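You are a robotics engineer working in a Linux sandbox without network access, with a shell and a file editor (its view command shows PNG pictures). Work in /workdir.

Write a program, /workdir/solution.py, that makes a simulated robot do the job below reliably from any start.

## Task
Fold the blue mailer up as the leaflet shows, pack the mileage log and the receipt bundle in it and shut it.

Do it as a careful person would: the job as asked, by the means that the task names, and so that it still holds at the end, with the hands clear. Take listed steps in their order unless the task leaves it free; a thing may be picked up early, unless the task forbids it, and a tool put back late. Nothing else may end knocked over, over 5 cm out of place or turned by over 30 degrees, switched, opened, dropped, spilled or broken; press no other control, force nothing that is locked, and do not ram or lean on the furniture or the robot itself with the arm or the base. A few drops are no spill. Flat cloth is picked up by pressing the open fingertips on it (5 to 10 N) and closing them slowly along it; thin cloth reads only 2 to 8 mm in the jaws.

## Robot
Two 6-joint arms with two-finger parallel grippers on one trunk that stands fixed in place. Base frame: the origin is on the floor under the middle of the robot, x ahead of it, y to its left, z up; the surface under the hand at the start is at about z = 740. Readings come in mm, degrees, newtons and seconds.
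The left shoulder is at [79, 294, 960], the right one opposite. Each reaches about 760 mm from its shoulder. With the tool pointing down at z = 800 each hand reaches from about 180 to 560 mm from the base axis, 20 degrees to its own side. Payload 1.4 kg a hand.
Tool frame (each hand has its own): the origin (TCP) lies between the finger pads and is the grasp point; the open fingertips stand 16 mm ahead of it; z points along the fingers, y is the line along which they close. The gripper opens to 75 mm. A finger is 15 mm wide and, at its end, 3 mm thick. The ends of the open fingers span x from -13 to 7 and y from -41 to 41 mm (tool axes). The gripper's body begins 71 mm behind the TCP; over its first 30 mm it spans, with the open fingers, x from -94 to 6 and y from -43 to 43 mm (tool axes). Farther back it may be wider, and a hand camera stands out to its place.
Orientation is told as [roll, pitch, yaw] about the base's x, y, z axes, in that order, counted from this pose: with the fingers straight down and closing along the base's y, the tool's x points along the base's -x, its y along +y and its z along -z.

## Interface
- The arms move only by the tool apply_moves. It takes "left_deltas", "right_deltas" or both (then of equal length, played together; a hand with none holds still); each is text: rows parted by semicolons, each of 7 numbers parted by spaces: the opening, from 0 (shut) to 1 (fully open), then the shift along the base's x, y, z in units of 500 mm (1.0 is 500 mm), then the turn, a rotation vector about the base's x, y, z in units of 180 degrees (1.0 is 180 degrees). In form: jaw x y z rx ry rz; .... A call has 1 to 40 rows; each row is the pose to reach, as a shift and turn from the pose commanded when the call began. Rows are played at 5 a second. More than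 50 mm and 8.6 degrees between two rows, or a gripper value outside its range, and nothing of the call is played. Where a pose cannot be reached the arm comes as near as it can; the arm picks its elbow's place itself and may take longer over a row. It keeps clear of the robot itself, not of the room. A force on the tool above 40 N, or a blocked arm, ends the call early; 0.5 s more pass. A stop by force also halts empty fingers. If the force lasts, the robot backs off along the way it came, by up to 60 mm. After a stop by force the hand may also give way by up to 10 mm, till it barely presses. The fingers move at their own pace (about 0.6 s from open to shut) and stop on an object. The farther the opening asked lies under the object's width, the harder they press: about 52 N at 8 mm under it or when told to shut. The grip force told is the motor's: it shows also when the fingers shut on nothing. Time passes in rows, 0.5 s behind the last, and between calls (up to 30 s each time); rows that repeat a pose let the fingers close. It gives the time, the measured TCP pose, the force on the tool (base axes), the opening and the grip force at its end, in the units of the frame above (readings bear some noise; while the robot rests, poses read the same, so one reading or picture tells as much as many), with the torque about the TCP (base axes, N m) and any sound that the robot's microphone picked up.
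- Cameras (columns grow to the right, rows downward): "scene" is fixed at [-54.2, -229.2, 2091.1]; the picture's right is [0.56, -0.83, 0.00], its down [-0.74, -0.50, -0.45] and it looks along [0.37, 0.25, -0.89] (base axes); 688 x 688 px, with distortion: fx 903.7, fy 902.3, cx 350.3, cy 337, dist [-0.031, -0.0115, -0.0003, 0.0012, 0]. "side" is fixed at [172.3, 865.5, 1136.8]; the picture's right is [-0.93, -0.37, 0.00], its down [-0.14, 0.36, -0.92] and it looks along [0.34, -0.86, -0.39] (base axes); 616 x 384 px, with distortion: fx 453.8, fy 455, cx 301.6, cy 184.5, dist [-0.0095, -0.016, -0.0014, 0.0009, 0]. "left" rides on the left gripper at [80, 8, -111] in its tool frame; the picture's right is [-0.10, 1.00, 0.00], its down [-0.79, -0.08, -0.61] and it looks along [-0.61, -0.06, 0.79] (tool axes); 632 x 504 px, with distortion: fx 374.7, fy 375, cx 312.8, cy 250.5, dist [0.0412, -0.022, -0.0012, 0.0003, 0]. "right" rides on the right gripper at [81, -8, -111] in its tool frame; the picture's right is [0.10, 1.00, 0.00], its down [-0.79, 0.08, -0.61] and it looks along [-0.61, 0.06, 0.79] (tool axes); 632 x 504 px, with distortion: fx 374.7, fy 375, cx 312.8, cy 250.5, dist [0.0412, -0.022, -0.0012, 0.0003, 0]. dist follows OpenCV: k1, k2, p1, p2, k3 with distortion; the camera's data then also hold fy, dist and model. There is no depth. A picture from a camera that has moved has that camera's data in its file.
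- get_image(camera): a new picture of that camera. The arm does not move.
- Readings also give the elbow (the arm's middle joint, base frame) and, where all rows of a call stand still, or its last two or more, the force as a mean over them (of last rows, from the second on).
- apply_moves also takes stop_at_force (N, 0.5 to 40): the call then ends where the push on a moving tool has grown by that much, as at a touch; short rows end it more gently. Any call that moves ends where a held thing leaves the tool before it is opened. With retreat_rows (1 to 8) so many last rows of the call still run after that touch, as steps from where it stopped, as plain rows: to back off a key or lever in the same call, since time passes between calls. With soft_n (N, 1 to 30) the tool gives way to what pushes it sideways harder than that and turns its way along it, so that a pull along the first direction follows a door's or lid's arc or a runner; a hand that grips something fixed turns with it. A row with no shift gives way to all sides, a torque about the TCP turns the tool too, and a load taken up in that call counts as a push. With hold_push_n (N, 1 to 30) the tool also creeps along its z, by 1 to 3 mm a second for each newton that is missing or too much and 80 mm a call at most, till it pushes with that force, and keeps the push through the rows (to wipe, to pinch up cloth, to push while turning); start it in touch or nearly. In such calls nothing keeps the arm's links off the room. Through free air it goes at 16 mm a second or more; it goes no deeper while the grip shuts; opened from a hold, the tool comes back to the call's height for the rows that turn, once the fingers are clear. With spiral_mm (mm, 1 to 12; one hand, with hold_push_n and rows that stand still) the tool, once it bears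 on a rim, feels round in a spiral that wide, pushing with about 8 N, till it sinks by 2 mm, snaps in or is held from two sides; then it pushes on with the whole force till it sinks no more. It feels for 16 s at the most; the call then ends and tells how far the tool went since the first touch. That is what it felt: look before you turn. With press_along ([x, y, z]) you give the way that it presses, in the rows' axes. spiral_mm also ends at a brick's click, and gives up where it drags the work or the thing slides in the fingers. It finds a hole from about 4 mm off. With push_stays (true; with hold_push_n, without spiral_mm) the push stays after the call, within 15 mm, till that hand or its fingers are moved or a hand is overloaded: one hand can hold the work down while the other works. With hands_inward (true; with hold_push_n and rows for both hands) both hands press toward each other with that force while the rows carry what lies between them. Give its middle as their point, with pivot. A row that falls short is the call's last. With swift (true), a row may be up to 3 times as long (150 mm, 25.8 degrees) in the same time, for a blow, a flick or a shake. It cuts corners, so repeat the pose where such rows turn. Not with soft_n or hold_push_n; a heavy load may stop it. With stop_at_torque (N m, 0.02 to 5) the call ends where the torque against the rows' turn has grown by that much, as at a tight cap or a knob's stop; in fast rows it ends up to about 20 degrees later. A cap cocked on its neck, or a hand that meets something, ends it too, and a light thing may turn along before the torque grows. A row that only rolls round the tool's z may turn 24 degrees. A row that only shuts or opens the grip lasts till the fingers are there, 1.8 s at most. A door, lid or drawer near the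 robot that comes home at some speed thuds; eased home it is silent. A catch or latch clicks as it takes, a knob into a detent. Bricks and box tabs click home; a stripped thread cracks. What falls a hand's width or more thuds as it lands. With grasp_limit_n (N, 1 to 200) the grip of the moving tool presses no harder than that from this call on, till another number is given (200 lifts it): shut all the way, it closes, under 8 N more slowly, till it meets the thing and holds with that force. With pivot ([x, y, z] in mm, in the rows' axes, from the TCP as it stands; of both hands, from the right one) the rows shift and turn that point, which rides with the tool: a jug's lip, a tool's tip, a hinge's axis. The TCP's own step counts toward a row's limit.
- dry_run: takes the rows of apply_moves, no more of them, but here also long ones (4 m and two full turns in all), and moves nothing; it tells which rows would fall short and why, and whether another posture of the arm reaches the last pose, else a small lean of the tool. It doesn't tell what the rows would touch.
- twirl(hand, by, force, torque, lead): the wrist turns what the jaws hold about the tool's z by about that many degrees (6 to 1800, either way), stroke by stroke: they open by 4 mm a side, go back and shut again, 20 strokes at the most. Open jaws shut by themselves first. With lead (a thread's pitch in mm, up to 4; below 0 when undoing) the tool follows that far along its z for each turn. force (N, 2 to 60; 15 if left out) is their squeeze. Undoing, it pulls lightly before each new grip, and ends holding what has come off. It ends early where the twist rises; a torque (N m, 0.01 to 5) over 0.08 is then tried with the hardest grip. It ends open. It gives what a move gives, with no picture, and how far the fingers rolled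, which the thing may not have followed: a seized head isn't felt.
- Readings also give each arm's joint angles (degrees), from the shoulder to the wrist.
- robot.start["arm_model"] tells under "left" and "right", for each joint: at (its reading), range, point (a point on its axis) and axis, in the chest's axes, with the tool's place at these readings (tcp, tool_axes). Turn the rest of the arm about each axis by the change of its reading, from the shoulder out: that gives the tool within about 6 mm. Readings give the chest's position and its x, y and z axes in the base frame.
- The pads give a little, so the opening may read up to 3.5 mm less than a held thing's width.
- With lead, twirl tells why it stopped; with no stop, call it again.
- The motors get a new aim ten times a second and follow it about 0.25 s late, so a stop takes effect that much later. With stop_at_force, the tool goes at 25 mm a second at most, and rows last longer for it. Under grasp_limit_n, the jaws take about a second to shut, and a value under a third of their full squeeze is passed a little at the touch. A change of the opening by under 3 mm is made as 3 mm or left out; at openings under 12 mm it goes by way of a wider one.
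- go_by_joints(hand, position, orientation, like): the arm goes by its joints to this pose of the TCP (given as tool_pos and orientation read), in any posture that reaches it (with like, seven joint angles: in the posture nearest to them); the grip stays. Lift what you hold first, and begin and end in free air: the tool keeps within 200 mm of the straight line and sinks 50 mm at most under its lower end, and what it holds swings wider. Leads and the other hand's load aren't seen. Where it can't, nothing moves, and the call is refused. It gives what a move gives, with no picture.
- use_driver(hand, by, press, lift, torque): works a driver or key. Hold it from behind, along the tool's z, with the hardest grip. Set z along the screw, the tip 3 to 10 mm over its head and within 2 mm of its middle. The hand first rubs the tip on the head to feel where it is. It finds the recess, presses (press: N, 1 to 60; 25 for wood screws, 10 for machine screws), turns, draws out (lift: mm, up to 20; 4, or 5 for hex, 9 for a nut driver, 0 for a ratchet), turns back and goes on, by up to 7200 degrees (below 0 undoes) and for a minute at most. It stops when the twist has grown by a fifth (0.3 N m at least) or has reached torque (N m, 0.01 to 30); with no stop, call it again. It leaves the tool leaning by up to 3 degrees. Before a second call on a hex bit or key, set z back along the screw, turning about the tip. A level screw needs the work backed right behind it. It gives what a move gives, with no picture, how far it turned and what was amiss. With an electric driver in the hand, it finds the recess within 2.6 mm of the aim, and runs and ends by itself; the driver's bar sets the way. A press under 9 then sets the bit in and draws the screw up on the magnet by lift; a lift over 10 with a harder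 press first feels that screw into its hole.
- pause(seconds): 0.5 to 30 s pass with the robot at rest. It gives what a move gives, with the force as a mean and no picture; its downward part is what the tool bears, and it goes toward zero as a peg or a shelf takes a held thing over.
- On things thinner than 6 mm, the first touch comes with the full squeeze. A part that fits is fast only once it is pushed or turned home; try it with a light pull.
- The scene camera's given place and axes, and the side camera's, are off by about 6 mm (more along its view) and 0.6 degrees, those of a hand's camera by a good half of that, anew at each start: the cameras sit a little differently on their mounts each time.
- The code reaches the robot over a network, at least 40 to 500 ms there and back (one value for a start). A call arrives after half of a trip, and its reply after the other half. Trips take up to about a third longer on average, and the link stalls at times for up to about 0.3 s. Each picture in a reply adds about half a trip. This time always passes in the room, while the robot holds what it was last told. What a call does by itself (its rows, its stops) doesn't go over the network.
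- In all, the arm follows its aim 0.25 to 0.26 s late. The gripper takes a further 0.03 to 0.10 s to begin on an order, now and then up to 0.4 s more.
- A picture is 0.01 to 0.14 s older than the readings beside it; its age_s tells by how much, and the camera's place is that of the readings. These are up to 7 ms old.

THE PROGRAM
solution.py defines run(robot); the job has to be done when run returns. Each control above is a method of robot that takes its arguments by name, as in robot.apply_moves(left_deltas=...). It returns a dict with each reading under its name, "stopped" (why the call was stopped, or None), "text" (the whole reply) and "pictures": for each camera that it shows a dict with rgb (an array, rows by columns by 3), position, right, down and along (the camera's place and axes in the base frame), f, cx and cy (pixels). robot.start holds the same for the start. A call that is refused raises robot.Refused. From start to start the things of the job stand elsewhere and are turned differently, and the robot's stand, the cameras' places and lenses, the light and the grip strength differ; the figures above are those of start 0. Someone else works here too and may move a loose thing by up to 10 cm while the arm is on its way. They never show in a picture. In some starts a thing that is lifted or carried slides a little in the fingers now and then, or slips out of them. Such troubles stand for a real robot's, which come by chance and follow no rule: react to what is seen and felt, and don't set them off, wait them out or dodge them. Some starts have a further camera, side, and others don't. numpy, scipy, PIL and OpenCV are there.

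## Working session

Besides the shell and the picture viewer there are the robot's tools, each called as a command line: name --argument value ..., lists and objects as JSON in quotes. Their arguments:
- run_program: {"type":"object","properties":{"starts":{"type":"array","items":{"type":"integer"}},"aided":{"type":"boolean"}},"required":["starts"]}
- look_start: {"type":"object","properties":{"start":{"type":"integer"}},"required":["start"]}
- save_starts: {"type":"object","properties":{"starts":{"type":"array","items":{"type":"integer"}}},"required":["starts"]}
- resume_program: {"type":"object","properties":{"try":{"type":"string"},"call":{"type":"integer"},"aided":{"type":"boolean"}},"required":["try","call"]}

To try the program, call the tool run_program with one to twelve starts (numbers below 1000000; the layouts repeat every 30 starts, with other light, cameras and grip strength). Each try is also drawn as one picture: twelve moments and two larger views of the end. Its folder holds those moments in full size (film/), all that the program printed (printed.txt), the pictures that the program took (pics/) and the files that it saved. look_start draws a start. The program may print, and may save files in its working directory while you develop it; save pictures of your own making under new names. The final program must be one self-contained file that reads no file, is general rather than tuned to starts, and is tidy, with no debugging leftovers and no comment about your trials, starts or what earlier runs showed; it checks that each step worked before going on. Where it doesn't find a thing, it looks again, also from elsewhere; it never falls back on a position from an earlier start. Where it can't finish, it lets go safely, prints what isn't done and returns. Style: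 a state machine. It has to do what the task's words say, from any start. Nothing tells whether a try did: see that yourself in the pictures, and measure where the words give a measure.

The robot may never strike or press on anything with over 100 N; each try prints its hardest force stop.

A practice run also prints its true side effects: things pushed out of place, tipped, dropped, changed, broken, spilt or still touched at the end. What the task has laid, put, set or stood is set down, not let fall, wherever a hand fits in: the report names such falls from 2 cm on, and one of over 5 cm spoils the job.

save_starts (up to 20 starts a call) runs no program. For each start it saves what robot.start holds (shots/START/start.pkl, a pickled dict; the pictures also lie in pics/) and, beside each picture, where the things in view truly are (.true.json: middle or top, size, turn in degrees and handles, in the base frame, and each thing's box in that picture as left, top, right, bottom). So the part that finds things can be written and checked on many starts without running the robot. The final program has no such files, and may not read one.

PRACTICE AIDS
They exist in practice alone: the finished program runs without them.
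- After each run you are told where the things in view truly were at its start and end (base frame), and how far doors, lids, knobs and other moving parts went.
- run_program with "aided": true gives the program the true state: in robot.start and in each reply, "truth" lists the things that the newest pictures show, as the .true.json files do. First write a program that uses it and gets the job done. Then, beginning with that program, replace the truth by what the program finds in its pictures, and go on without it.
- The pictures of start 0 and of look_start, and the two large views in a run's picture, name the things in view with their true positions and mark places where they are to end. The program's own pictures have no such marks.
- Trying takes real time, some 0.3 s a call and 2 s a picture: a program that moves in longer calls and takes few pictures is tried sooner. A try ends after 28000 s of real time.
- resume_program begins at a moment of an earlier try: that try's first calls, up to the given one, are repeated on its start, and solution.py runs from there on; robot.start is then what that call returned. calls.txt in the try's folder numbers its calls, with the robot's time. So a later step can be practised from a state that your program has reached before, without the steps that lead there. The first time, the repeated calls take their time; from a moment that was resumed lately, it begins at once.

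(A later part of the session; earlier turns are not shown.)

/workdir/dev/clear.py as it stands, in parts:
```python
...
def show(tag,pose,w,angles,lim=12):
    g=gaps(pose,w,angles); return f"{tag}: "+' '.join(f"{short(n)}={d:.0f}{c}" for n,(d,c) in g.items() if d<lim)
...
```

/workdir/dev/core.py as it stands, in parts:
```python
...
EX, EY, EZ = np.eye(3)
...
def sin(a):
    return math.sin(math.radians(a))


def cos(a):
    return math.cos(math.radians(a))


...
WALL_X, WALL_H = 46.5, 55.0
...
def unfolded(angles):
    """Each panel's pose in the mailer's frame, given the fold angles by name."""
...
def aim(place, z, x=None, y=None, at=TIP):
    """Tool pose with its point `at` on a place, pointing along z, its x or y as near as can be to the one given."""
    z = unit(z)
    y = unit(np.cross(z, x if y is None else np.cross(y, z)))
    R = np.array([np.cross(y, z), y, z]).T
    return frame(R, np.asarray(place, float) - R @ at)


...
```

```bash
cd /workdir; W=240 ./lg; python3 dev/sheet.py -c side -n 2 -w 450
```

```text
/workdir/runs/059_start27
 R off box [364.0, 157.0, 741.0] -1 tilt 0 fw=89 bw=77 lfe=90 lbe=90 llw=1 low=90 lwt=66 liw=114  | L tip [-26.5  81.1  24.9] F [-0.2 -0.2  4.8] w 8.6 | R tip [-49.  -80.4  77.5] F [ 1.4  2.6 -1.4] w 24.0
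 by box [369.0, 158.0, 742.0] 1 tilt 0 fw=89 bw=77 l=-5 lfe=90 lbe=90 llw=1 low=90 lwt=64 liw=115 rbe=-1 rlw=-37  | L tip [-24.7  80.2  25.1] F [1.  0.2 2.4] w 8.6 | R tip [ 87.9 -92.5  72.3] F [-0.8 -0.8  0.4] w 0.0
 85 box [369.0, 158.0, 742.0] 1 tilt 0 fw=89 bw=77 l=-2 lfe=90 lbe=90 low=90 lwt=64 liw=116 rbe=-1 rlw=-17  | L tip [-24.7  80.1  25.1] F [ 0.2 -0.2  4.3] w 8.6 | R tip [ 69.6 -89.   77.1] F [ 3.1  1.7 -0.9] w 0.0
 92 box [369.0, 158.0, 742.0] 1 tilt 0 fw=89 l=-2 lfe=90 lbe=90 low=90 lwt=64 liw=116 rbe=-1 rlw=-17  | L tip [-24.7  80.1  25.1] F [ 0.3 -0.   4.3] w 8.6 | R tip [ 45.6 -87.1  77.9] F [ 2.4  1.1 -1. ] w 0.0
 96 box [369.0, 158.0, 742.0] 1 tilt 0 fw=89 lfe=90 lbe=90 low=90 lwt=64 liw=116 rbe=-1 rlw=-17  | L tip [-24.7  80.1  25.1] F [ 0.1 -0.1  4.3] w 8.4 | R tip [ 29.6 -88.4  76.1] F [ 1.6  0.3 -0.6] w 0.0
 left box [369.0, 158.0, 742.0] 1 tilt 0 fw=89 bw=77 l=-3 lfe=90 lbe=90 llw=1 low=90 lwt=64 liw=116 rbe=-1 rlw=-23  | L tip [-24.6  80.1  25.1] F [-0.6  0.4  4.9] w 8.4 | R tip [  98.2 -116.1   98.6] F [ 0.4  0.3 -0.7] w 0.0
[pushed] t=288 box [369.0, 158.0, 741.0] 1 tilt 0 fw=89 bw=77 l=-3 lfe=90 lbe=90 llw=1 low=90 lwt=64 liw=116 rbe=-1 rlw=-23
 astride box [367.0, 166.0, 742.0] 1 tilt 0 fw=89 bw=77 lfe=90 lbe=90 llw=1 low=90 lwt=64 liw=116 rbe=-1  | L tip [-26.3  87.3  25. ] F [0.9 1.5 5.1] w 8.6 | R tip [-47.  -48.1  21.2] F [-0.9 -0.7  0.8] w 24.0
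 vise box [366.0, 165.0, 742.0] 0 tilt 0 fw=89 bw=77 lfe=90 lbe=90 llw=1 low=90 lwt=63 liw=117 rbe=-1  | L tip [-25.2  86.6  24.9] F [0.7 3.6 3.5] w 8.6 | R tip [-46.9 -48.1  20.2] F [-0.6 -1.   7.8] w 2.2
 thrust box [366.0, 165.0, 742.0] 0 tilt 0 fw=89 bw=77 lfe=90 lbe=90 llw=1 low=90 lwt=63 liw=117 rbe=-1  | L tip [-25.2  88.3  24.1] F [-0.9  0.3 12.6] w 8.6 | R tip [-45.6 -48.7  20.2] F [-0.5 -0.1  8.2] w 2.2
 eased box [367.0, 165.0, 741.0] 0 tilt 0 fw=88 bw=77 lfe=90 lbe=90 llw=1 low=90 lwt=61 liw=119 rbe=-1  | L tip [-25.1  88.3  25.2] F [-0.3  0.2  1. ] w 8.6 | R tip [-45.7 -48.7  20.2] F [-0.6 -1.1  8.5] w 2.2
 12 box [367.0, 165.0, 742.0] 0 tilt 0 fw=88 bw=77 lfe=90 lbe=90 llw=1 low=90 lwt=60 liw=116 rbe=-1  | L tip [-25.1  87.5  25.1] F [-0.1 -0.4  0.8] w 11.9 | R tip [-45.8 -48.6  20.2] F [-0.7 -0.8  8.4] w 2.2
[pressed] t=309 box [367.0, 164.0, 741.0] -1 tilt 0 fw=88 bw=75 lfe=90 lbe=82 llw=1 low=54 lwt=35 liw=75 rbe=-1
/workdir/runs/059_start27
```

```bash
cd /workdir/dev; cat > /tmp/d.py <<'E'
import sys; sys.path.insert(0,'/workdir/dev')
from clear import *
for fw in (90,100,105,110,115,120,135):
    P=unfolded({'front wall':fw})['front wall']@aim([-WALL_X-16,-48,1.5],[cos(30),sin(30),0],x=-EY)
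    print(fw,[show(bw,P,2,{'front wall':fw,'back wall':bw},20) for bw in (75,85)])
E
python3 /tmp/d.py
```

```text
90 ['75: b=9f fw=-1f rfe=4f', '85: b=9f fw=-1f rfe=4f']
100 ['75: b=7f fw=-1f rfe=4f', '85: b=7f fw=-1f rfe=4f']
105 ['75: b=7f fw=-1f rfe=4f', '85: b=7f fw=-1f tf=19b rfe=4f']
110 ['75: b=6f fw=-1f rfe=4f', '85: b=6f fw=-1f l=9b tf=7m rfe=4f rlw=17b']
115 ['75: b=6f fw=-1f l=17b tf=18m rfe=4f', '85: b=6f fw=-1f l=-0b tf=-5m rfe=4f rlw=4m']
120 ['75: b=5f fw=-1f l=7b tf=3m rfe=4f rlw=11m', '85: b=5f fw=-1f bw=14b l=-13m tf=-13m rfe=4f rbe=14b rlw=-11m']
135 ['75: b=4f fw=-1f bw=-4b l=-23m tf=-7m rfe=4f rbe=-2b rlw=-33m row=14b riw=20c', '85: b=4f fw=-1f bw=-12b l=-28m tf=-5m rfe=4f rbe=-9b rlw=-31m row=14b riw=20c']
```

```bash
cd /workdir; ls; ls src dev runs | head -150; wc -l src/*.py dev/*.py; cat solution.py
```

```text
dev
lg
pics
runs
shots
solution.py
src
start0
dev:
__pycache__
allfake.sh
avg.py
body.py
cal22.pkl
calfit.py
calfit2.py
clear.py
core.py
dbg.py
design.py
dv.py
exp.py
fake.py
fitk.py
lagfit.py
lagfit2.py
lagfit3.py
lay.py
lib.py
mk.py
o1.py
o2.py
opt.py
p1.py
p2.py
p3.py
p4.py
rect.py
sheet.py
t1.py
t2.py
t3.py
tips.py
top.py
top2.py
vis0.py

runs:
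003_start0
004_start0
005_start22
006_start22
007_start22
008_start22
009_start22
010_start22
011_start22
012_start22
013_start22
014_start22
015_start22
016_start22
017_start27
018_start27
019_start27
020_start27
021_start27
022_start27
023_start27
024_start27
025_start27
026_start27
027_start12
027_start27
028_start27
029_start12
029_start27
030_start27
031_start27
032_start27
033_start27
034_start25
035_start25
036_start27
037_start27
038_start27
039_start27
040_start27
041_start27
042_start27
043_start27
044_start27
045_start27
046_start27
047_start27
048_start27
049_start27
050_start27
051_start27
052_start27
053_start27
054_start27
055_start27
056_start27
057_start10
057_start25
057_start27
057_start7
058_start27
059_start27

src:
a_geom.py
b_mailer.py
c_vision.py
d_rig.py
e_steps.py
   142 src/a_geom.py
   146 src/b_mailer.py
   289 src/c_vision.py
   285 src/d_rig.py
   309 src/e_steps.py
    17 dev/avg.py
    13 dev/body.py
    36 dev/calfit.py
    40 dev/calfit2.py
    78 dev/clear.py
  1171 dev/core.py
    13 dev/dbg.py
    26 dev/design.py
    54 dev/dv.py
    20 dev/exp.py
    47 dev/fake.py
    11 dev/fitk.py
    16 dev/lagfit.py
    24 dev/lagfit2.py
    13 dev/lagfit3.py
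    16 dev/lay.py
   131 dev/lib.py
     3 dev/mk.py
    14 dev/o1.py
    27 dev/o2.py
     9 dev/opt.py
    28 dev/p1.py
    37 dev/p2.py
    10 dev/p3.py
    28 dev/p4.py
    18 dev/rect.py
    25 dev/sheet.py
    17 dev/t1.py
     9 dev/t2.py
    17 dev/t3.py
    16 dev/tips.py
    12 dev/top.py
    13 dev/top2.py
    66 dev/vis0.py
  3246 total
import sys; sys.path.insert(0,'/workdir/dev')
import exp
def run(robot):
    import io, contextlib, traceback
    with open('log.txt','w') as f, contextlib.redirect_stdout(f):
        try: exp.run(robot)
        except Exception: print(traceback.format_exc()[-700:])
```

```bash
cd /workdir; cat src/a_geom.py src/b_mailer.py
```

```text
import functools
import itertools
import math
import re
from collections import namedtuple

import cv2
import numpy as np
from numpy.linalg import inv, norm
from scipy.spatial import ConvexHull
from scipy.spatial.distance import cdist

TABLE = 740.0
HANDS = ('left', 'right')
OTHER = {'left': 'right', 'right': 'left'}
SIDE = {'left': 1, 'right': -1}
EX, EY, EZ = np.eye(3)


class Trouble(Exception):
    """A step did not work out."""


# ---------------------------------------------------------------- geometry (mm, degrees)

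def sin(a):
    return math.sin(math.radians(a))


def cos(a):
    return math.cos(math.radians(a))


def unit(v):
    v = np.asarray(v, float)
    return v / norm(v, axis=-1, keepdims=True)


def rot(vector):
    return cv2.Rodrigues(np.radians(np.asarray(vector, float)))[0]


def rotvec(R):
    return np.degrees(cv2.Rodrigues(np.ascontiguousarray(R[:3, :3]))[0].ravel())


def frame(R=None, p=None):
    M = np.eye(4)
    if R is not None:
        M[:3, :3] = R
    if p is not None:
        M[:3, 3] = p
    return M


def about(point, vector):
    R = rot(vector)
    return frame(R, point - R @ point)


def put(M, points):
    return np.asarray(points, float) @ M[:3, :3].T + M[:3, 3]


def between(A, B, s):
    return frame(rot(s * rotvec(B[:3, :3] @ A[:3, :3].T)) @ A[:3, :3], A[:3, 3] + s * (B[:3, 3] - A[:3, 3]))


def apart(A, B):
    return norm(A[:3, 3] - B[:3, 3]), norm(rotvec(A[:3, :3] @ B[:3, :3].T))


def heading(v):
    return math.degrees(math.atan2(v[1], v[0]))


def flat(x, y, yaw, z=TABLE):
    return frame(rot(EZ * yaw), [x, y, z])


def squared_up(R):
    u, _, vt = np.linalg.svd(R)
    return u @ vt


DOWN = np.diag([-1.0, 1.0, -1.0])


def from_rpy(rpy):
    return rot(EZ * rpy[2]) @ rot(EY * rpy[1]) @ rot(EX * rpy[0]) @ DOWN


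# ---------------------------------------------------------------- arm

JOINTS = [0, 1, 3, 4, 5, 6]
SERVO_STIFFNESS = np.array([80, 80, 80, 10, 10, 10.0])  # N m per radian
TIP = np.array([1.0, 0.0, 16.0])


class Arm:
    """Kinematics of one arm as its motors read it."""

    def __init__(self, model, chest):
        self.at = np.array(model['at'], float)[JOINTS]
        self.limits = np.array(model['range'], float)[JOINTS]
        self.points = np.array(model['point'], float)[JOINTS] + chest
        self.axes = unit(np.array(model['axis'], float)[JOINTS])
        self.tool = frame(squared_up(np.array(model['tool_axes'], float).T), np.array(model['tcp']) + chest)

    def chain(self, q):
        """Tool pose, and a point on and the direction of each joint's axis."""
        M, points, axes = np.eye(4), [], []
        for point, axis, turn in zip(self.points, self.axes, q - self.at):
            points.append(put(M, point))
            axes.append(M[:3, :3] @ axis)
            M = M @ about(point, axis * turn)
        return M @ self.tool, np.array(points), np.array(axes)

    def forward(self, q):
        return self.chain(q)[0]

    def solve(self, pose, q):
        """Joint angles near q for a pose, and what is left of the error."""
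        for _ in range(40):
            M, points, axes = self.chain(q)
            error = np.r_[pose[:3, 3] - M[:3, 3], 200 * np.radians(rotvec(pose[:3, :3] @ M[:3, :3].T))]
            if np.abs(error).max() < 0.03:
                break
            J = np.vstack([np.cross(axes, M[:3, 3] - points).T, 200 * axes.T])
            step = np.degrees(np.linalg.solve(J.T @ J + 25 * np.eye(6), J.T @ error))
            q = np.clip(q + step * min(1, 25 / np.abs(step).max()), *self.limits.T)
        return q, norm(error)

    def spare(self, q):
        """Degrees left to the nearest joint limit."""
        return np.minimum(q - self.limits[:, 0], self.limits[:, 1] - q).min()

    def give(self, q, force, at):
        """How far the soft joints give way while the tool's point `at` pushes with a force."""
        M, points, axes = self.chain(q)
        return np.degrees(np.cross(axes, put(M, at) - points) @ force / 1000 / SERVO_STIFFNESS)


# ---------------------------------------------------------------- mailer
# Its frame: origin under the middle of the base, x toward the lid, y to the left, z up.

CARD = 3.0
WALL_X, WALL_H = 46.5, 55.0
EAR_Y, OUTER_Y, TOP_Y, INNER_Y, STRIP_END = 79.9, 83.3, 138.3, 145.2, 198.0
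LID_X, TUCK_X, WING_Y = 101.5, 191.0, 72.0

# hinge: a point of the crease; out: the way the panel runs from it; cuts: its cut edges, counterclockwise.
Panel = namedtuple('Panel', 'parent hinge out outline cuts')


def both_sides(half):
    return [(x, -y) for x, y in half[::-1] if y] + half


def build_panels():
    panels = {}

    def add(name, parent, hinge, out, cuts, sx=1, sy=1):
        cuts = [np.array(cut, float)[::sx * sy] * [sx, sy] for cut in cuts[::sx * sy]]
        panels[name] = Panel(parent, np.array([hinge[0] * sx, hinge[1] * sy, CARD / 2]),
                             np.array([out[0] * sx, out[1] * sy, 0.0]), np.vstack(cuts), cuts)

    def corners(*points):
        return [[p] for p in points]

    add('base', None, (0, 0), (1, 0),
        corners((WALL_X, -OUTER_Y), (WALL_X, OUTER_Y), (-WALL_X, OUTER_Y), (-WALL_X, -OUTER_Y)))
    rim = both_sides([(90.7, 0), (91.5, 4.2), (93.8, 7.8), (97.3, 10.1), (101.5, 11), (101.5, EAR_Y)])
    add('front wall', 'base', (WALL_X, 0), (1, 0), [[(WALL_X, -EAR_Y)], rim, [(WALL_X, EAR_Y)]], sx=-1)
    add('back wall', 'base', (WALL_X, 0), (1, 0),
        corners((WALL_X, -EAR_Y), (LID_X, -EAR_Y), (LID_X, EAR_Y), (WALL_X, EAR_Y)))
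    add('lid', 'back wall', (LID_X, 0), (1, 0),
        corners((LID_X, -WING_Y), (TUCK_X, -WING_Y), (TUCK_X, WING_Y), (LID_X, WING_Y)))
    add('tuck flap', 'lid', (TUCK_X, 0), (1, 0),
        [both_sides([(241, 43), (238.7, 53), (233.5, 60.5), (226, 65.4), (217, 67), (TUCK_X, 67)])])
    ear = [(99.3, EAR_Y), (98.6, 97), (84, 122), (54, 122), (50, 118), (50, EAR_Y)]
    wing = [(185.3, WING_Y), (170, 117.5), (143, 117.5), (135, 112.5), (128, 107.5), (121, 101.8), (115.5, 96.3),
            (111, 90.5), (107.8, 85.5), (105.6, 79), (104.8, WING_Y)]
    for hand, s in SIDE.items():
        add(hand + ' front ear', 'front wall', (0, EAR_Y), (0, 1), [ear], sx=-1, sy=s)
        add(hand + ' back ear', 'back wall', (0, EAR_Y), (0, 1), [ear], sy=s)
        add(hand + ' lid wing', 'lid', (0, WING_Y), (0, 1), [wing], sy=s)
        add(hand + ' outer wall', 'base', (0, OUTER_Y), (0, 1),
            [[(48, OUTER_Y), (48, TOP_Y)], [(-48, TOP_Y), (-48, OUTER_Y)]], sy=s)
        add(hand + ' wall top', hand + ' outer wall', (0, TOP_Y), (0, 1),
            [[(44, TOP_Y), (44, INNER_Y)], [(-44, INNER_Y), (-44, TOP_Y)]], sy=s)
        add(hand + ' inner wall', hand + ' wall top', (0, INNER_Y), (0, 1),
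            [[(44, INNER_Y), (41, STRIP_END), (11, STRIP_END)], [(-11, STRIP_END), (-41, STRIP_END), (-44, INNER_Y)]],
            sy=s)
    return panels


PANELS = build_panels()
NAMES = list(PANELS)
CREASES = NAMES[1:]


def lineage(name):
    return [] if name == 'base' else lineage(PANELS[name].parent) + [name]


def unfolded(angles):
    """Each panel's pose in the mailer's frame, given the fold angles by name."""
    poses = {'base': np.eye(4)}
    for name in CREASES:
        panel = PANELS[name]
        poses[name] = poses[panel.parent] @ about(panel.hinge, np.cross(panel.out, EZ) * angles.get(name, 0))
    return poses


def edge_samples(spacing=4.0):
    """Points along all cut edges of the flat blank: panel number, place, outward direction."""
    which, places, outward = [], [], []
    slots = [np.array([(-11, s * 76.3 - 2.5), (-11, s * 76.3 + 2.5), (11, s * 76.3 + 2.5), (11, s * 76.3 - 2.5),
                       (-11, s * 76.3 - 2.5)]) for s in (1, -1)]
    for k, name in enumerate(NAMES):
        for cut in slots if name == 'base' else PANELS[name].cuts:
            for a, b in zip(cut, cut[1:]):
                n = max(1, int(norm(b - a) / spacing))
                for i in range(n):
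                    which.append(k)
                    places.append([*(a + (b - a) * (i + 0.5) / n), CARD / 2])
                    outward.append(np.cross([*unit(b - a), 0], EZ))
    return np.array(which), np.array(places), np.array(outward)


def panel_map():
    """The flat blank at two pixels a millimetre, each pixel holding its panel's number (255 outside)."""
    image = np.full((1000, 1000), 255, np.uint8)
    for k, name in enumerate(NAMES):
        cv2.fillPoly(image, [np.round((PANELS[name].outline + 250) * 2).astype(np.int32)], k)
    return image


EDGE_PANEL, EDGE_PLACE, EDGE_OUT = edge_samples()
PANEL_MAP = panel_map()
CARRIED = np.array([[crease in lineage(name) for crease in CREASES] for name in NAMES], int)


def panel_at(points):
    index = np.clip(np.round((points[..., :2] + 250) * 2), 0, 999).astype(int)
    return PANEL_MAP[index[..., 1], index[..., 0]]


def first_hit(poses, eye, targets):
    """For rays from the eye: the share of the way to each target at which they meet a panel, and which."""
    share, which = np.full(len(targets), np.inf), np.full(len(targets), -1)
    for k, name in enumerate(NAMES):
        back = inv(poses[name])
        start, way = put(back, eye), (targets - eye) @ back[:3, :3].T
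        s = (CARD / 2 - start[2]) / np.where(np.abs(way[:, 2]) < 1e-6, 1e-6, way[:, 2])
        hit = (s > 0) & (s < share) & (panel_at(start + way * s[:, None]) == k)
        share[hit], which[hit] = s[hit], k
    return share, which



def face_samples(step=10):
    places = np.mgrid[-100:241:step, -195:196:step].reshape(2, -1).T.astype(float)
    places = places[panel_at(places) != 255]
    return np.r_[panel_at(places), EDGE_PANEL[::2]], np.vstack([np.c_[places, [CARD / 2] * len(places)], EDGE_PLACE[::2]])


FACE_PANEL, FACE_PLACE = face_samples()


def card_points(angles):
    """Points all over the card, in the mailer's frame."""
    poses = np.array(list(unfolded(angles).values()))[FACE_PANEL]
    return np.einsum('nij,nj->ni', poses[:, :3, :3], FACE_PLACE) + poses[:, :3, 3]


def fold_axes(name, angle):
    """At a fold angle: the way the panel runs from its crease and the way it folds, in its parent's frame."""
    out = PANELS[name].out
    return out * cos(angle) + EZ * sin(angle), EZ * cos(angle) - out * sin(angle)


def crease_moment(name, angle):
    """N mm that it takes to fold a crease this far."""
    length = {'wall': 160 if 'outer' not in name and 'inner' not in name else 92, 'lid': 144, 'flap': 134, 'ear': 49,
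              'wing': 80, 'top': 88}[name.split()[-1]]
    return 1.3 * length * max(0, min(1, angle / 15))
```

```bash
cd /workdir; cat src/d_rig.py
```

```text
# ---------------------------------------------------------------- the robot

FULL_WIDTH = 75.0
# pose: where the tool truly is to be; width: the opening in mm; loads: pairs of a force that it exerts and where.
Way = namedtuple('Way', 'pose width loads', defaults=(None, ()))


def aim(place, z, x=None, y=None, at=TIP):
    """Tool pose with its point `at` on a place, pointing along z, its x or y as near as can be to the one given."""
    z = unit(z)
    y = unit(np.cross(z, x if y is None else np.cross(y, z)))
    R = np.array([np.cross(y, z), y, z]).T
    return frame(R, np.asarray(place, float) - R @ at)


def lean(tilt, toward, camera):
    """A hand with the fingers down and its camera toward one heading, then tilted toward another."""
    upright = aim([0, 0, 0], -EZ, x=[cos(camera), sin(camera), 0])[:3, :3]
    return rot(tilt * np.array([-sin(toward), cos(toward), 0])) @ upright


def pad(finger, width):
    """The end of one finger's pad in the tool's frame."""
    return TIP + [0, finger * width / 2, 0]


def shifted(way, by):
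    return way._replace(pose=frame(p=by) @ way.pose, loads=())


def raised(way, height):
    return shifted(way, height * EZ)


def drawn_back(way, length):
    return shifted(way, -length * way.pose[:3, 2])


def pressing(way, force):
    return way._replace(loads=[(np.asarray(force, float), TIP)])


def thrusting(way, force):
    return pressing(way, force * way.pose[:3, 2])


def grid(*ranges, step=20):
    axes = [np.linspace(a, b, 1 + math.ceil((b - a) / step)) for a, b in ranges]
    return np.stack(np.meshgrid(*axes), -1).reshape(-1, len(ranges))


TRUNK = np.vstack([grid((160, 160), (-440, 440), (790, 850)), grid((60, 160), (-440, 440), (850, 850))])


@functools.cache
def hand_planes(width):
    return [np.unique(ConvexHull(hull).equations.round(4), axis=0) for hull in hand_hulls(width)]


@functools.cache
def hand_points(width):
    return np.vstack([a + (b - a) * s for hull in hand_hulls(width) for a in hull for b in hull
                      for s in (0, 0.25, 0.5)]).round()[::2]


@functools.cache
def finger_points(width):
    return np.vstack([np.linspace(a, b, 50) for hull in hand_hulls(width)[:2] for a, b in itertools.combinations(hull, 2)])


def hand_gap(pose, width, points):
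    """How far a hand stays from a cloud of points."""
    local = put(inv(pose), points)
    local = local[np.abs(local - [0, 0, -90]).max(1) < 190]
    return min((local @ planes[:, :3].T + planes[:, 3]).max(1).min(initial=90) for planes in hand_planes(round(width)))


class Rig:
    """Moves the hands to true poses and keeps the belief up to date."""

    def __init__(self, robot):
        self.robot, self.reading = robot, robot.start
        chest = np.array(robot.start['chest position'], float).round()
        self.arms = {hand: Arm(robot.start['arm_model'][hand], chest) for hand in HANDS}
        self.belief = Belief(self.arms)
        self.holder, self.held, self.room = None, None, np.zeros((0, 3))
        self.told = {hand: self.read_pose(hand) for hand in HANDS}
        self.told_joints = {hand: self.joints(hand) for hand in HANDS}
        self.told_width = {hand: min(FULL_WIDTH, self.width(hand)) for hand in HANDS}
        self.goal = {hand: Way(self.tool(hand), self.told_width[hand]) for hand in HANDS}

    def read_pose(self, hand):
        return frame(from_rpy(self.reading[hand + '_orientation']), self.reading[hand + '_tool_pos'])

    def joints(self, hand):
        return self.arms[hand].solve(self.read_pose(hand), np.array(self.reading[hand + '_joint angles'])[JOINTS])[0]

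    def width(self, hand):
        return self.reading[hand + '_width']

    def tool(self, hand):
        return self.belief.tool(hand, self.joints(hand))

    def order_for(self, hand, way, near):
        """The joint angles to command so that the soft arm comes to lie as the way asks."""
        q, error = self.belief.joints_for(hand, way.pose, near)
        if error > 2 or self.arms[hand].spare(q) < 1:
            raise Trouble(f'the {hand} hand cannot reach {way.pose[:3, 3].round()}')
        return q + sum(self.arms[hand].give(q, force, at) for force, at in way.loads)

    def move(self, step=12, turn=5, hold=0, grip=None, **paths):
        """Takes one hand or both through lists of ways, by at most `step` mm and `turn` degrees a row."""
        rows = {hand: [] for hand in paths}
        last = {hand: (self.told[hand], self.told_width[hand], self.told_joints[hand]) for hand in paths}
        for i in range(max(map(len, paths.values()))):
            ahead = {}
            for hand, ways in paths.items():
                way = ways[min(i, len(ways) - 1)]
                q = self.order_for(hand, way, last[hand][2])
                ahead[hand] = (self.arms[hand].forward(q), last[hand][1] if way.width is None else way.width, q)
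            gaps = np.array([apart(last[hand][0], ahead[hand][0]) for hand in paths]) / [step, turn]
            count = max(1, math.ceil(gaps.max() - 1e-6))
            for hand in paths:
                (A, a, qa), (B, b, qb) = last[hand], ahead[hand]
                rows[hand] += [(between(A, B, s), a + s * (b - a), qa + s * (qb - qa))
                               for s in np.arange(1, count + 1) / count]
            last = ahead
        for hand in paths:
            rows[hand] += rows[hand][-1:] * hold
            self.goal[hand] = paths[hand][-1]._replace(width=last[hand][1])
        for first in range(0, len(rows[hand]), 40):
            self.play({hand: rows[hand][first:first + 40] for hand in paths}, grip)

    def play(self, rows, grip):
        call = {} if grip is None else {'grasp_limit_n': grip}
        for hand, part in rows.items():
            told = self.told[hand]
            call[hand + '_deltas'] = ';'.join(
                ' '.join(f'{v:.6f}' for v in (min(1, max(0, width / FULL_WIDTH)), *(pose[:3, 3] - told[:3, 3]) / 500,
                                              *rotvec(pose[:3, :3] @ told[:3, :3].T) / 180))
                for pose, width, _ in part)
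        self.reading = self.robot.apply_moves(**call)
        for hand, part in rows.items():
            self.told[hand], self.told_width[hand], self.told_joints[hand] = part[-1]
        if self.holder:
            self.belief.put_root(self.tool(self.holder) @ self.held)
        stopped = self.reading['stopped'] or ('out of reach' if 'out of reach' in self.reading['text'] else None)
        if stopped:
            for hand in rows:
                self.told[hand], self.told_joints[hand] = self.read_pose(hand), self.joints(hand)
            slip = re.search(r'row (\d+) \((\w+) hand\): the held thing left', stopped)
            if slip and slip[2] != self.holder:
                return self.play({hand: part[max(0, min(int(slip[1]) - 1, len(part) - 2)):] for hand, part in rows.items()}, grip)
            for hand in rows:
                self.goal[hand] = Way(self.tool(hand), self.told_width[hand])
            raise Trouble(f'a move was cut short: {stopped}')

    def reaches(self, hand, way, spare=3):
        q, error = self.belief.joints_for(hand, way.pose, self.told_joints[hand])
        return error < 0.5 and self.arms[hand].spare(q) > spare and hand_gap(self.arms[hand].forward(q), way.width or 0, TRUNK) > 25

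    def arm_points(self, hand, q):
        """Points along the forearm and the wrist."""
        joints = self.arms[hand].chain(q + self.belief.x[Belief.OFFSETS[hand]])[1]
        return np.vstack([np.linspace(joints[2], joints[3], 7), joints[4:]])

    def route_gap(self, hand, route, width, things):
        """The least room that hand and arm have on the way, leaving out where it begins and ends."""
        other = OTHER[hand]
        beside = put(self.tool(other), hand_points(round(self.told_width[other])))
        other_arm, gaps = self.arm_points(other, self.told_joints[other]), []
        for q in route:
            pose, arm = self.belief.tool(hand, q), self.arm_points(hand, q)
            gaps.append(min(hand_gap(pose, width, things), hand_gap(self.arms[hand].forward(q), width, TRUNK) - 16,
                            hand_gap(pose, width, beside) - 14, hand_gap(pose, width, other_arm) - 55,
                            put(pose, hand_points(round(width)))[:, 2].min() - TABLE,
                            cdist(arm, things).min() - 45, cdist(arm, beside).min() - 55, cdist(arm, other_arm).min() - 100))
        return np.min(np.array(gaps) - np.minimum(0, np.minimum(gaps[0], gaps[-1]) - 16))

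    def card(self):
        return put(self.belief.mailer(), card_points(self.belief.angles()))

    def route(self, hand, way):
        """Ways through the air that take an empty hand there, round whatever is in between."""
        here = self.goal[hand]._replace(loads=())
        way = way._replace(width=here.width if way.width is None else way.width, loads=())
        things = np.vstack([self.card(), self.room])
        outward = [0, SIDE[hand], 0.6]
        detours = [lambda w: w, lambda w: drawn_back(w, 70), lambda w: raised(w, 90),
                   lambda w: shifted(drawn_back(w, 40), np.multiply(outward, 100)), lambda w: raised(drawn_back(w, 70), 130)]
        pairs = sorted(itertools.product(range(len(detours)), repeat=2), key=sum)
        best = (-np.inf, None)
        for stops in ([[detours[a](here), detours[b](way)] for a, b in pairs]
                      + [[detours[a](here), self.parked(hand), detours[b](way)] for a, b in pairs]):
            route = [self.told_joints[hand]]
            try:
                for stop in stops + [way]:
                    q = self.order_for(hand, stop, route[-1])
                    route += list(np.linspace(route[-1], q, 1 + math.ceil(np.abs(q - route[-1]).max() / 5 - 0.01))[1:])
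            except Trouble:
                continue
            gap = self.route_gap(hand, route, max(here.width, way.width), things)
            if gap > best[0]:
                best = (gap, route)
            if gap > 14:
                break
        return [Way(self.belief.tool(hand, q), way.width) for q in best[1][1:]] + [way] if best[0] > 0 else []

    def go(self, hand, way):
        route = self.route(hand, way)
        if not route:
            raise Trouble(f'the {hand} hand finds no clear way to {way.pose[:3, 3].round()}')
        self.move(step=40, turn=8, **{hand: route})

    def go_any(self, hand, ways):
        """Goes to the first of the ways that can be reached."""
        for way in ways:
            if self.reaches(hand, way) and self.route(hand, way):
                return self.go(hand, way)
        raise Trouble(f'the {hand} hand finds no clear way to {ways[0].pose[:3, 3].round()}')

    def parked(self, hand):
        return Way(frame(lean(0, 0, 180 + SIDE[hand] * 30), [270, SIDE[hand] * 430, 950]))

    def park(self, *hands):
        for hand in hands:
            self.go(hand, self.parked(hand))

    def at(self, place, R, width=None, point=TIP):
        """A way given in the mailer's frame."""
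        return Way(self.belief.mailer() @ frame(R, np.asarray(place, float) - R @ point), width)

    def against(self, name, angle, spot, R, gap=0, angles=None):
        """The way in which shut fingers, turned as R in the mailer's frame, push a panel to an angle from outside.
        The spot is a point of the panel as it lies flat."""
        panel = unfolded({**self.belief.angles(), **(angles or {}), name: angle})[name]
        pose = frame(R, put(panel, [*spot, 0]) - R @ TIP)
        points = put(inv(panel) @ pose, finger_points(0))
        points = points[(panel_at(points) == NAMES.index(name)) & (points[:, 2] < 30)]
        first = points[points[:, 2].argmax()]
        pose = self.belief.mailer() @ frame(p=-panel[:3, 2] * (first[2] + gap)) @ pose
        lever = (first - PANELS[name].hinge) @ PANELS[name].out
        force = self.belief.mailer()[:3, :3] @ panel[:3, 2] * crease_moment(name, angle) / lever
        return Way(pose, 0, [] if gap else [(force, TIP)])

    def miss(self, hand):
        """How far the fingertips are from where they should be."""
        return put(self.goal[hand].pose, TIP) - put(self.tool(hand), TIP)

    def insist(self, hand, within=2.0, most=15.0):
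        """Makes up for what the soft arm still lacks."""
        goal, extra = self.goal[hand], np.zeros(3)
        for _ in range(4):
            if norm(self.miss(hand)) < within:
                break
            extra += 0.9 * self.miss(hand)
            extra *= min(1, most / norm(extra))
            self.move(hold=1, **{hand: [goal._replace(pose=frame(p=extra) @ goal.pose)]})
            self.goal[hand] = goal

    def carry(self, *poses, **pace):
        """Takes the held mailer through poses."""
        self.move(**pace, **{self.holder: [Way(pose @ inv(self.held)) for pose in poses]})

    def look(self, camera, reach=25):
        seen = self.belief.see_mailer(self.picture(camera), reach)
        self.carry_with(self.holder)
        return seen

    def carry_with(self, hand, panel=None):
        self.belief.hang_from(panel or self.belief.root)
        self.holder, self.held = hand, inv(self.tool(hand)) @ self.belief.root_pose() if hand else None

    def picture(self, camera):
        picture = Picture(camera, self.robot.get_image(camera=camera)['pictures'][camera])
        if camera in HANDS:
            picture.mount = inv(self.read_pose(camera)) @ picture.pose
            picture.joints, picture.width = self.joints(camera), self.width(camera)
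        back = inv(self.belief.camera(picture))
        for hand in HANDS:
            hulls = hand_hulls(self.width(hand))[:3 if hand == camera else None]
            picture.hide([put(back @ self.tool(hand), hull) for hull in hulls], 15 if camera in HANDS else 7)
        return picture
```

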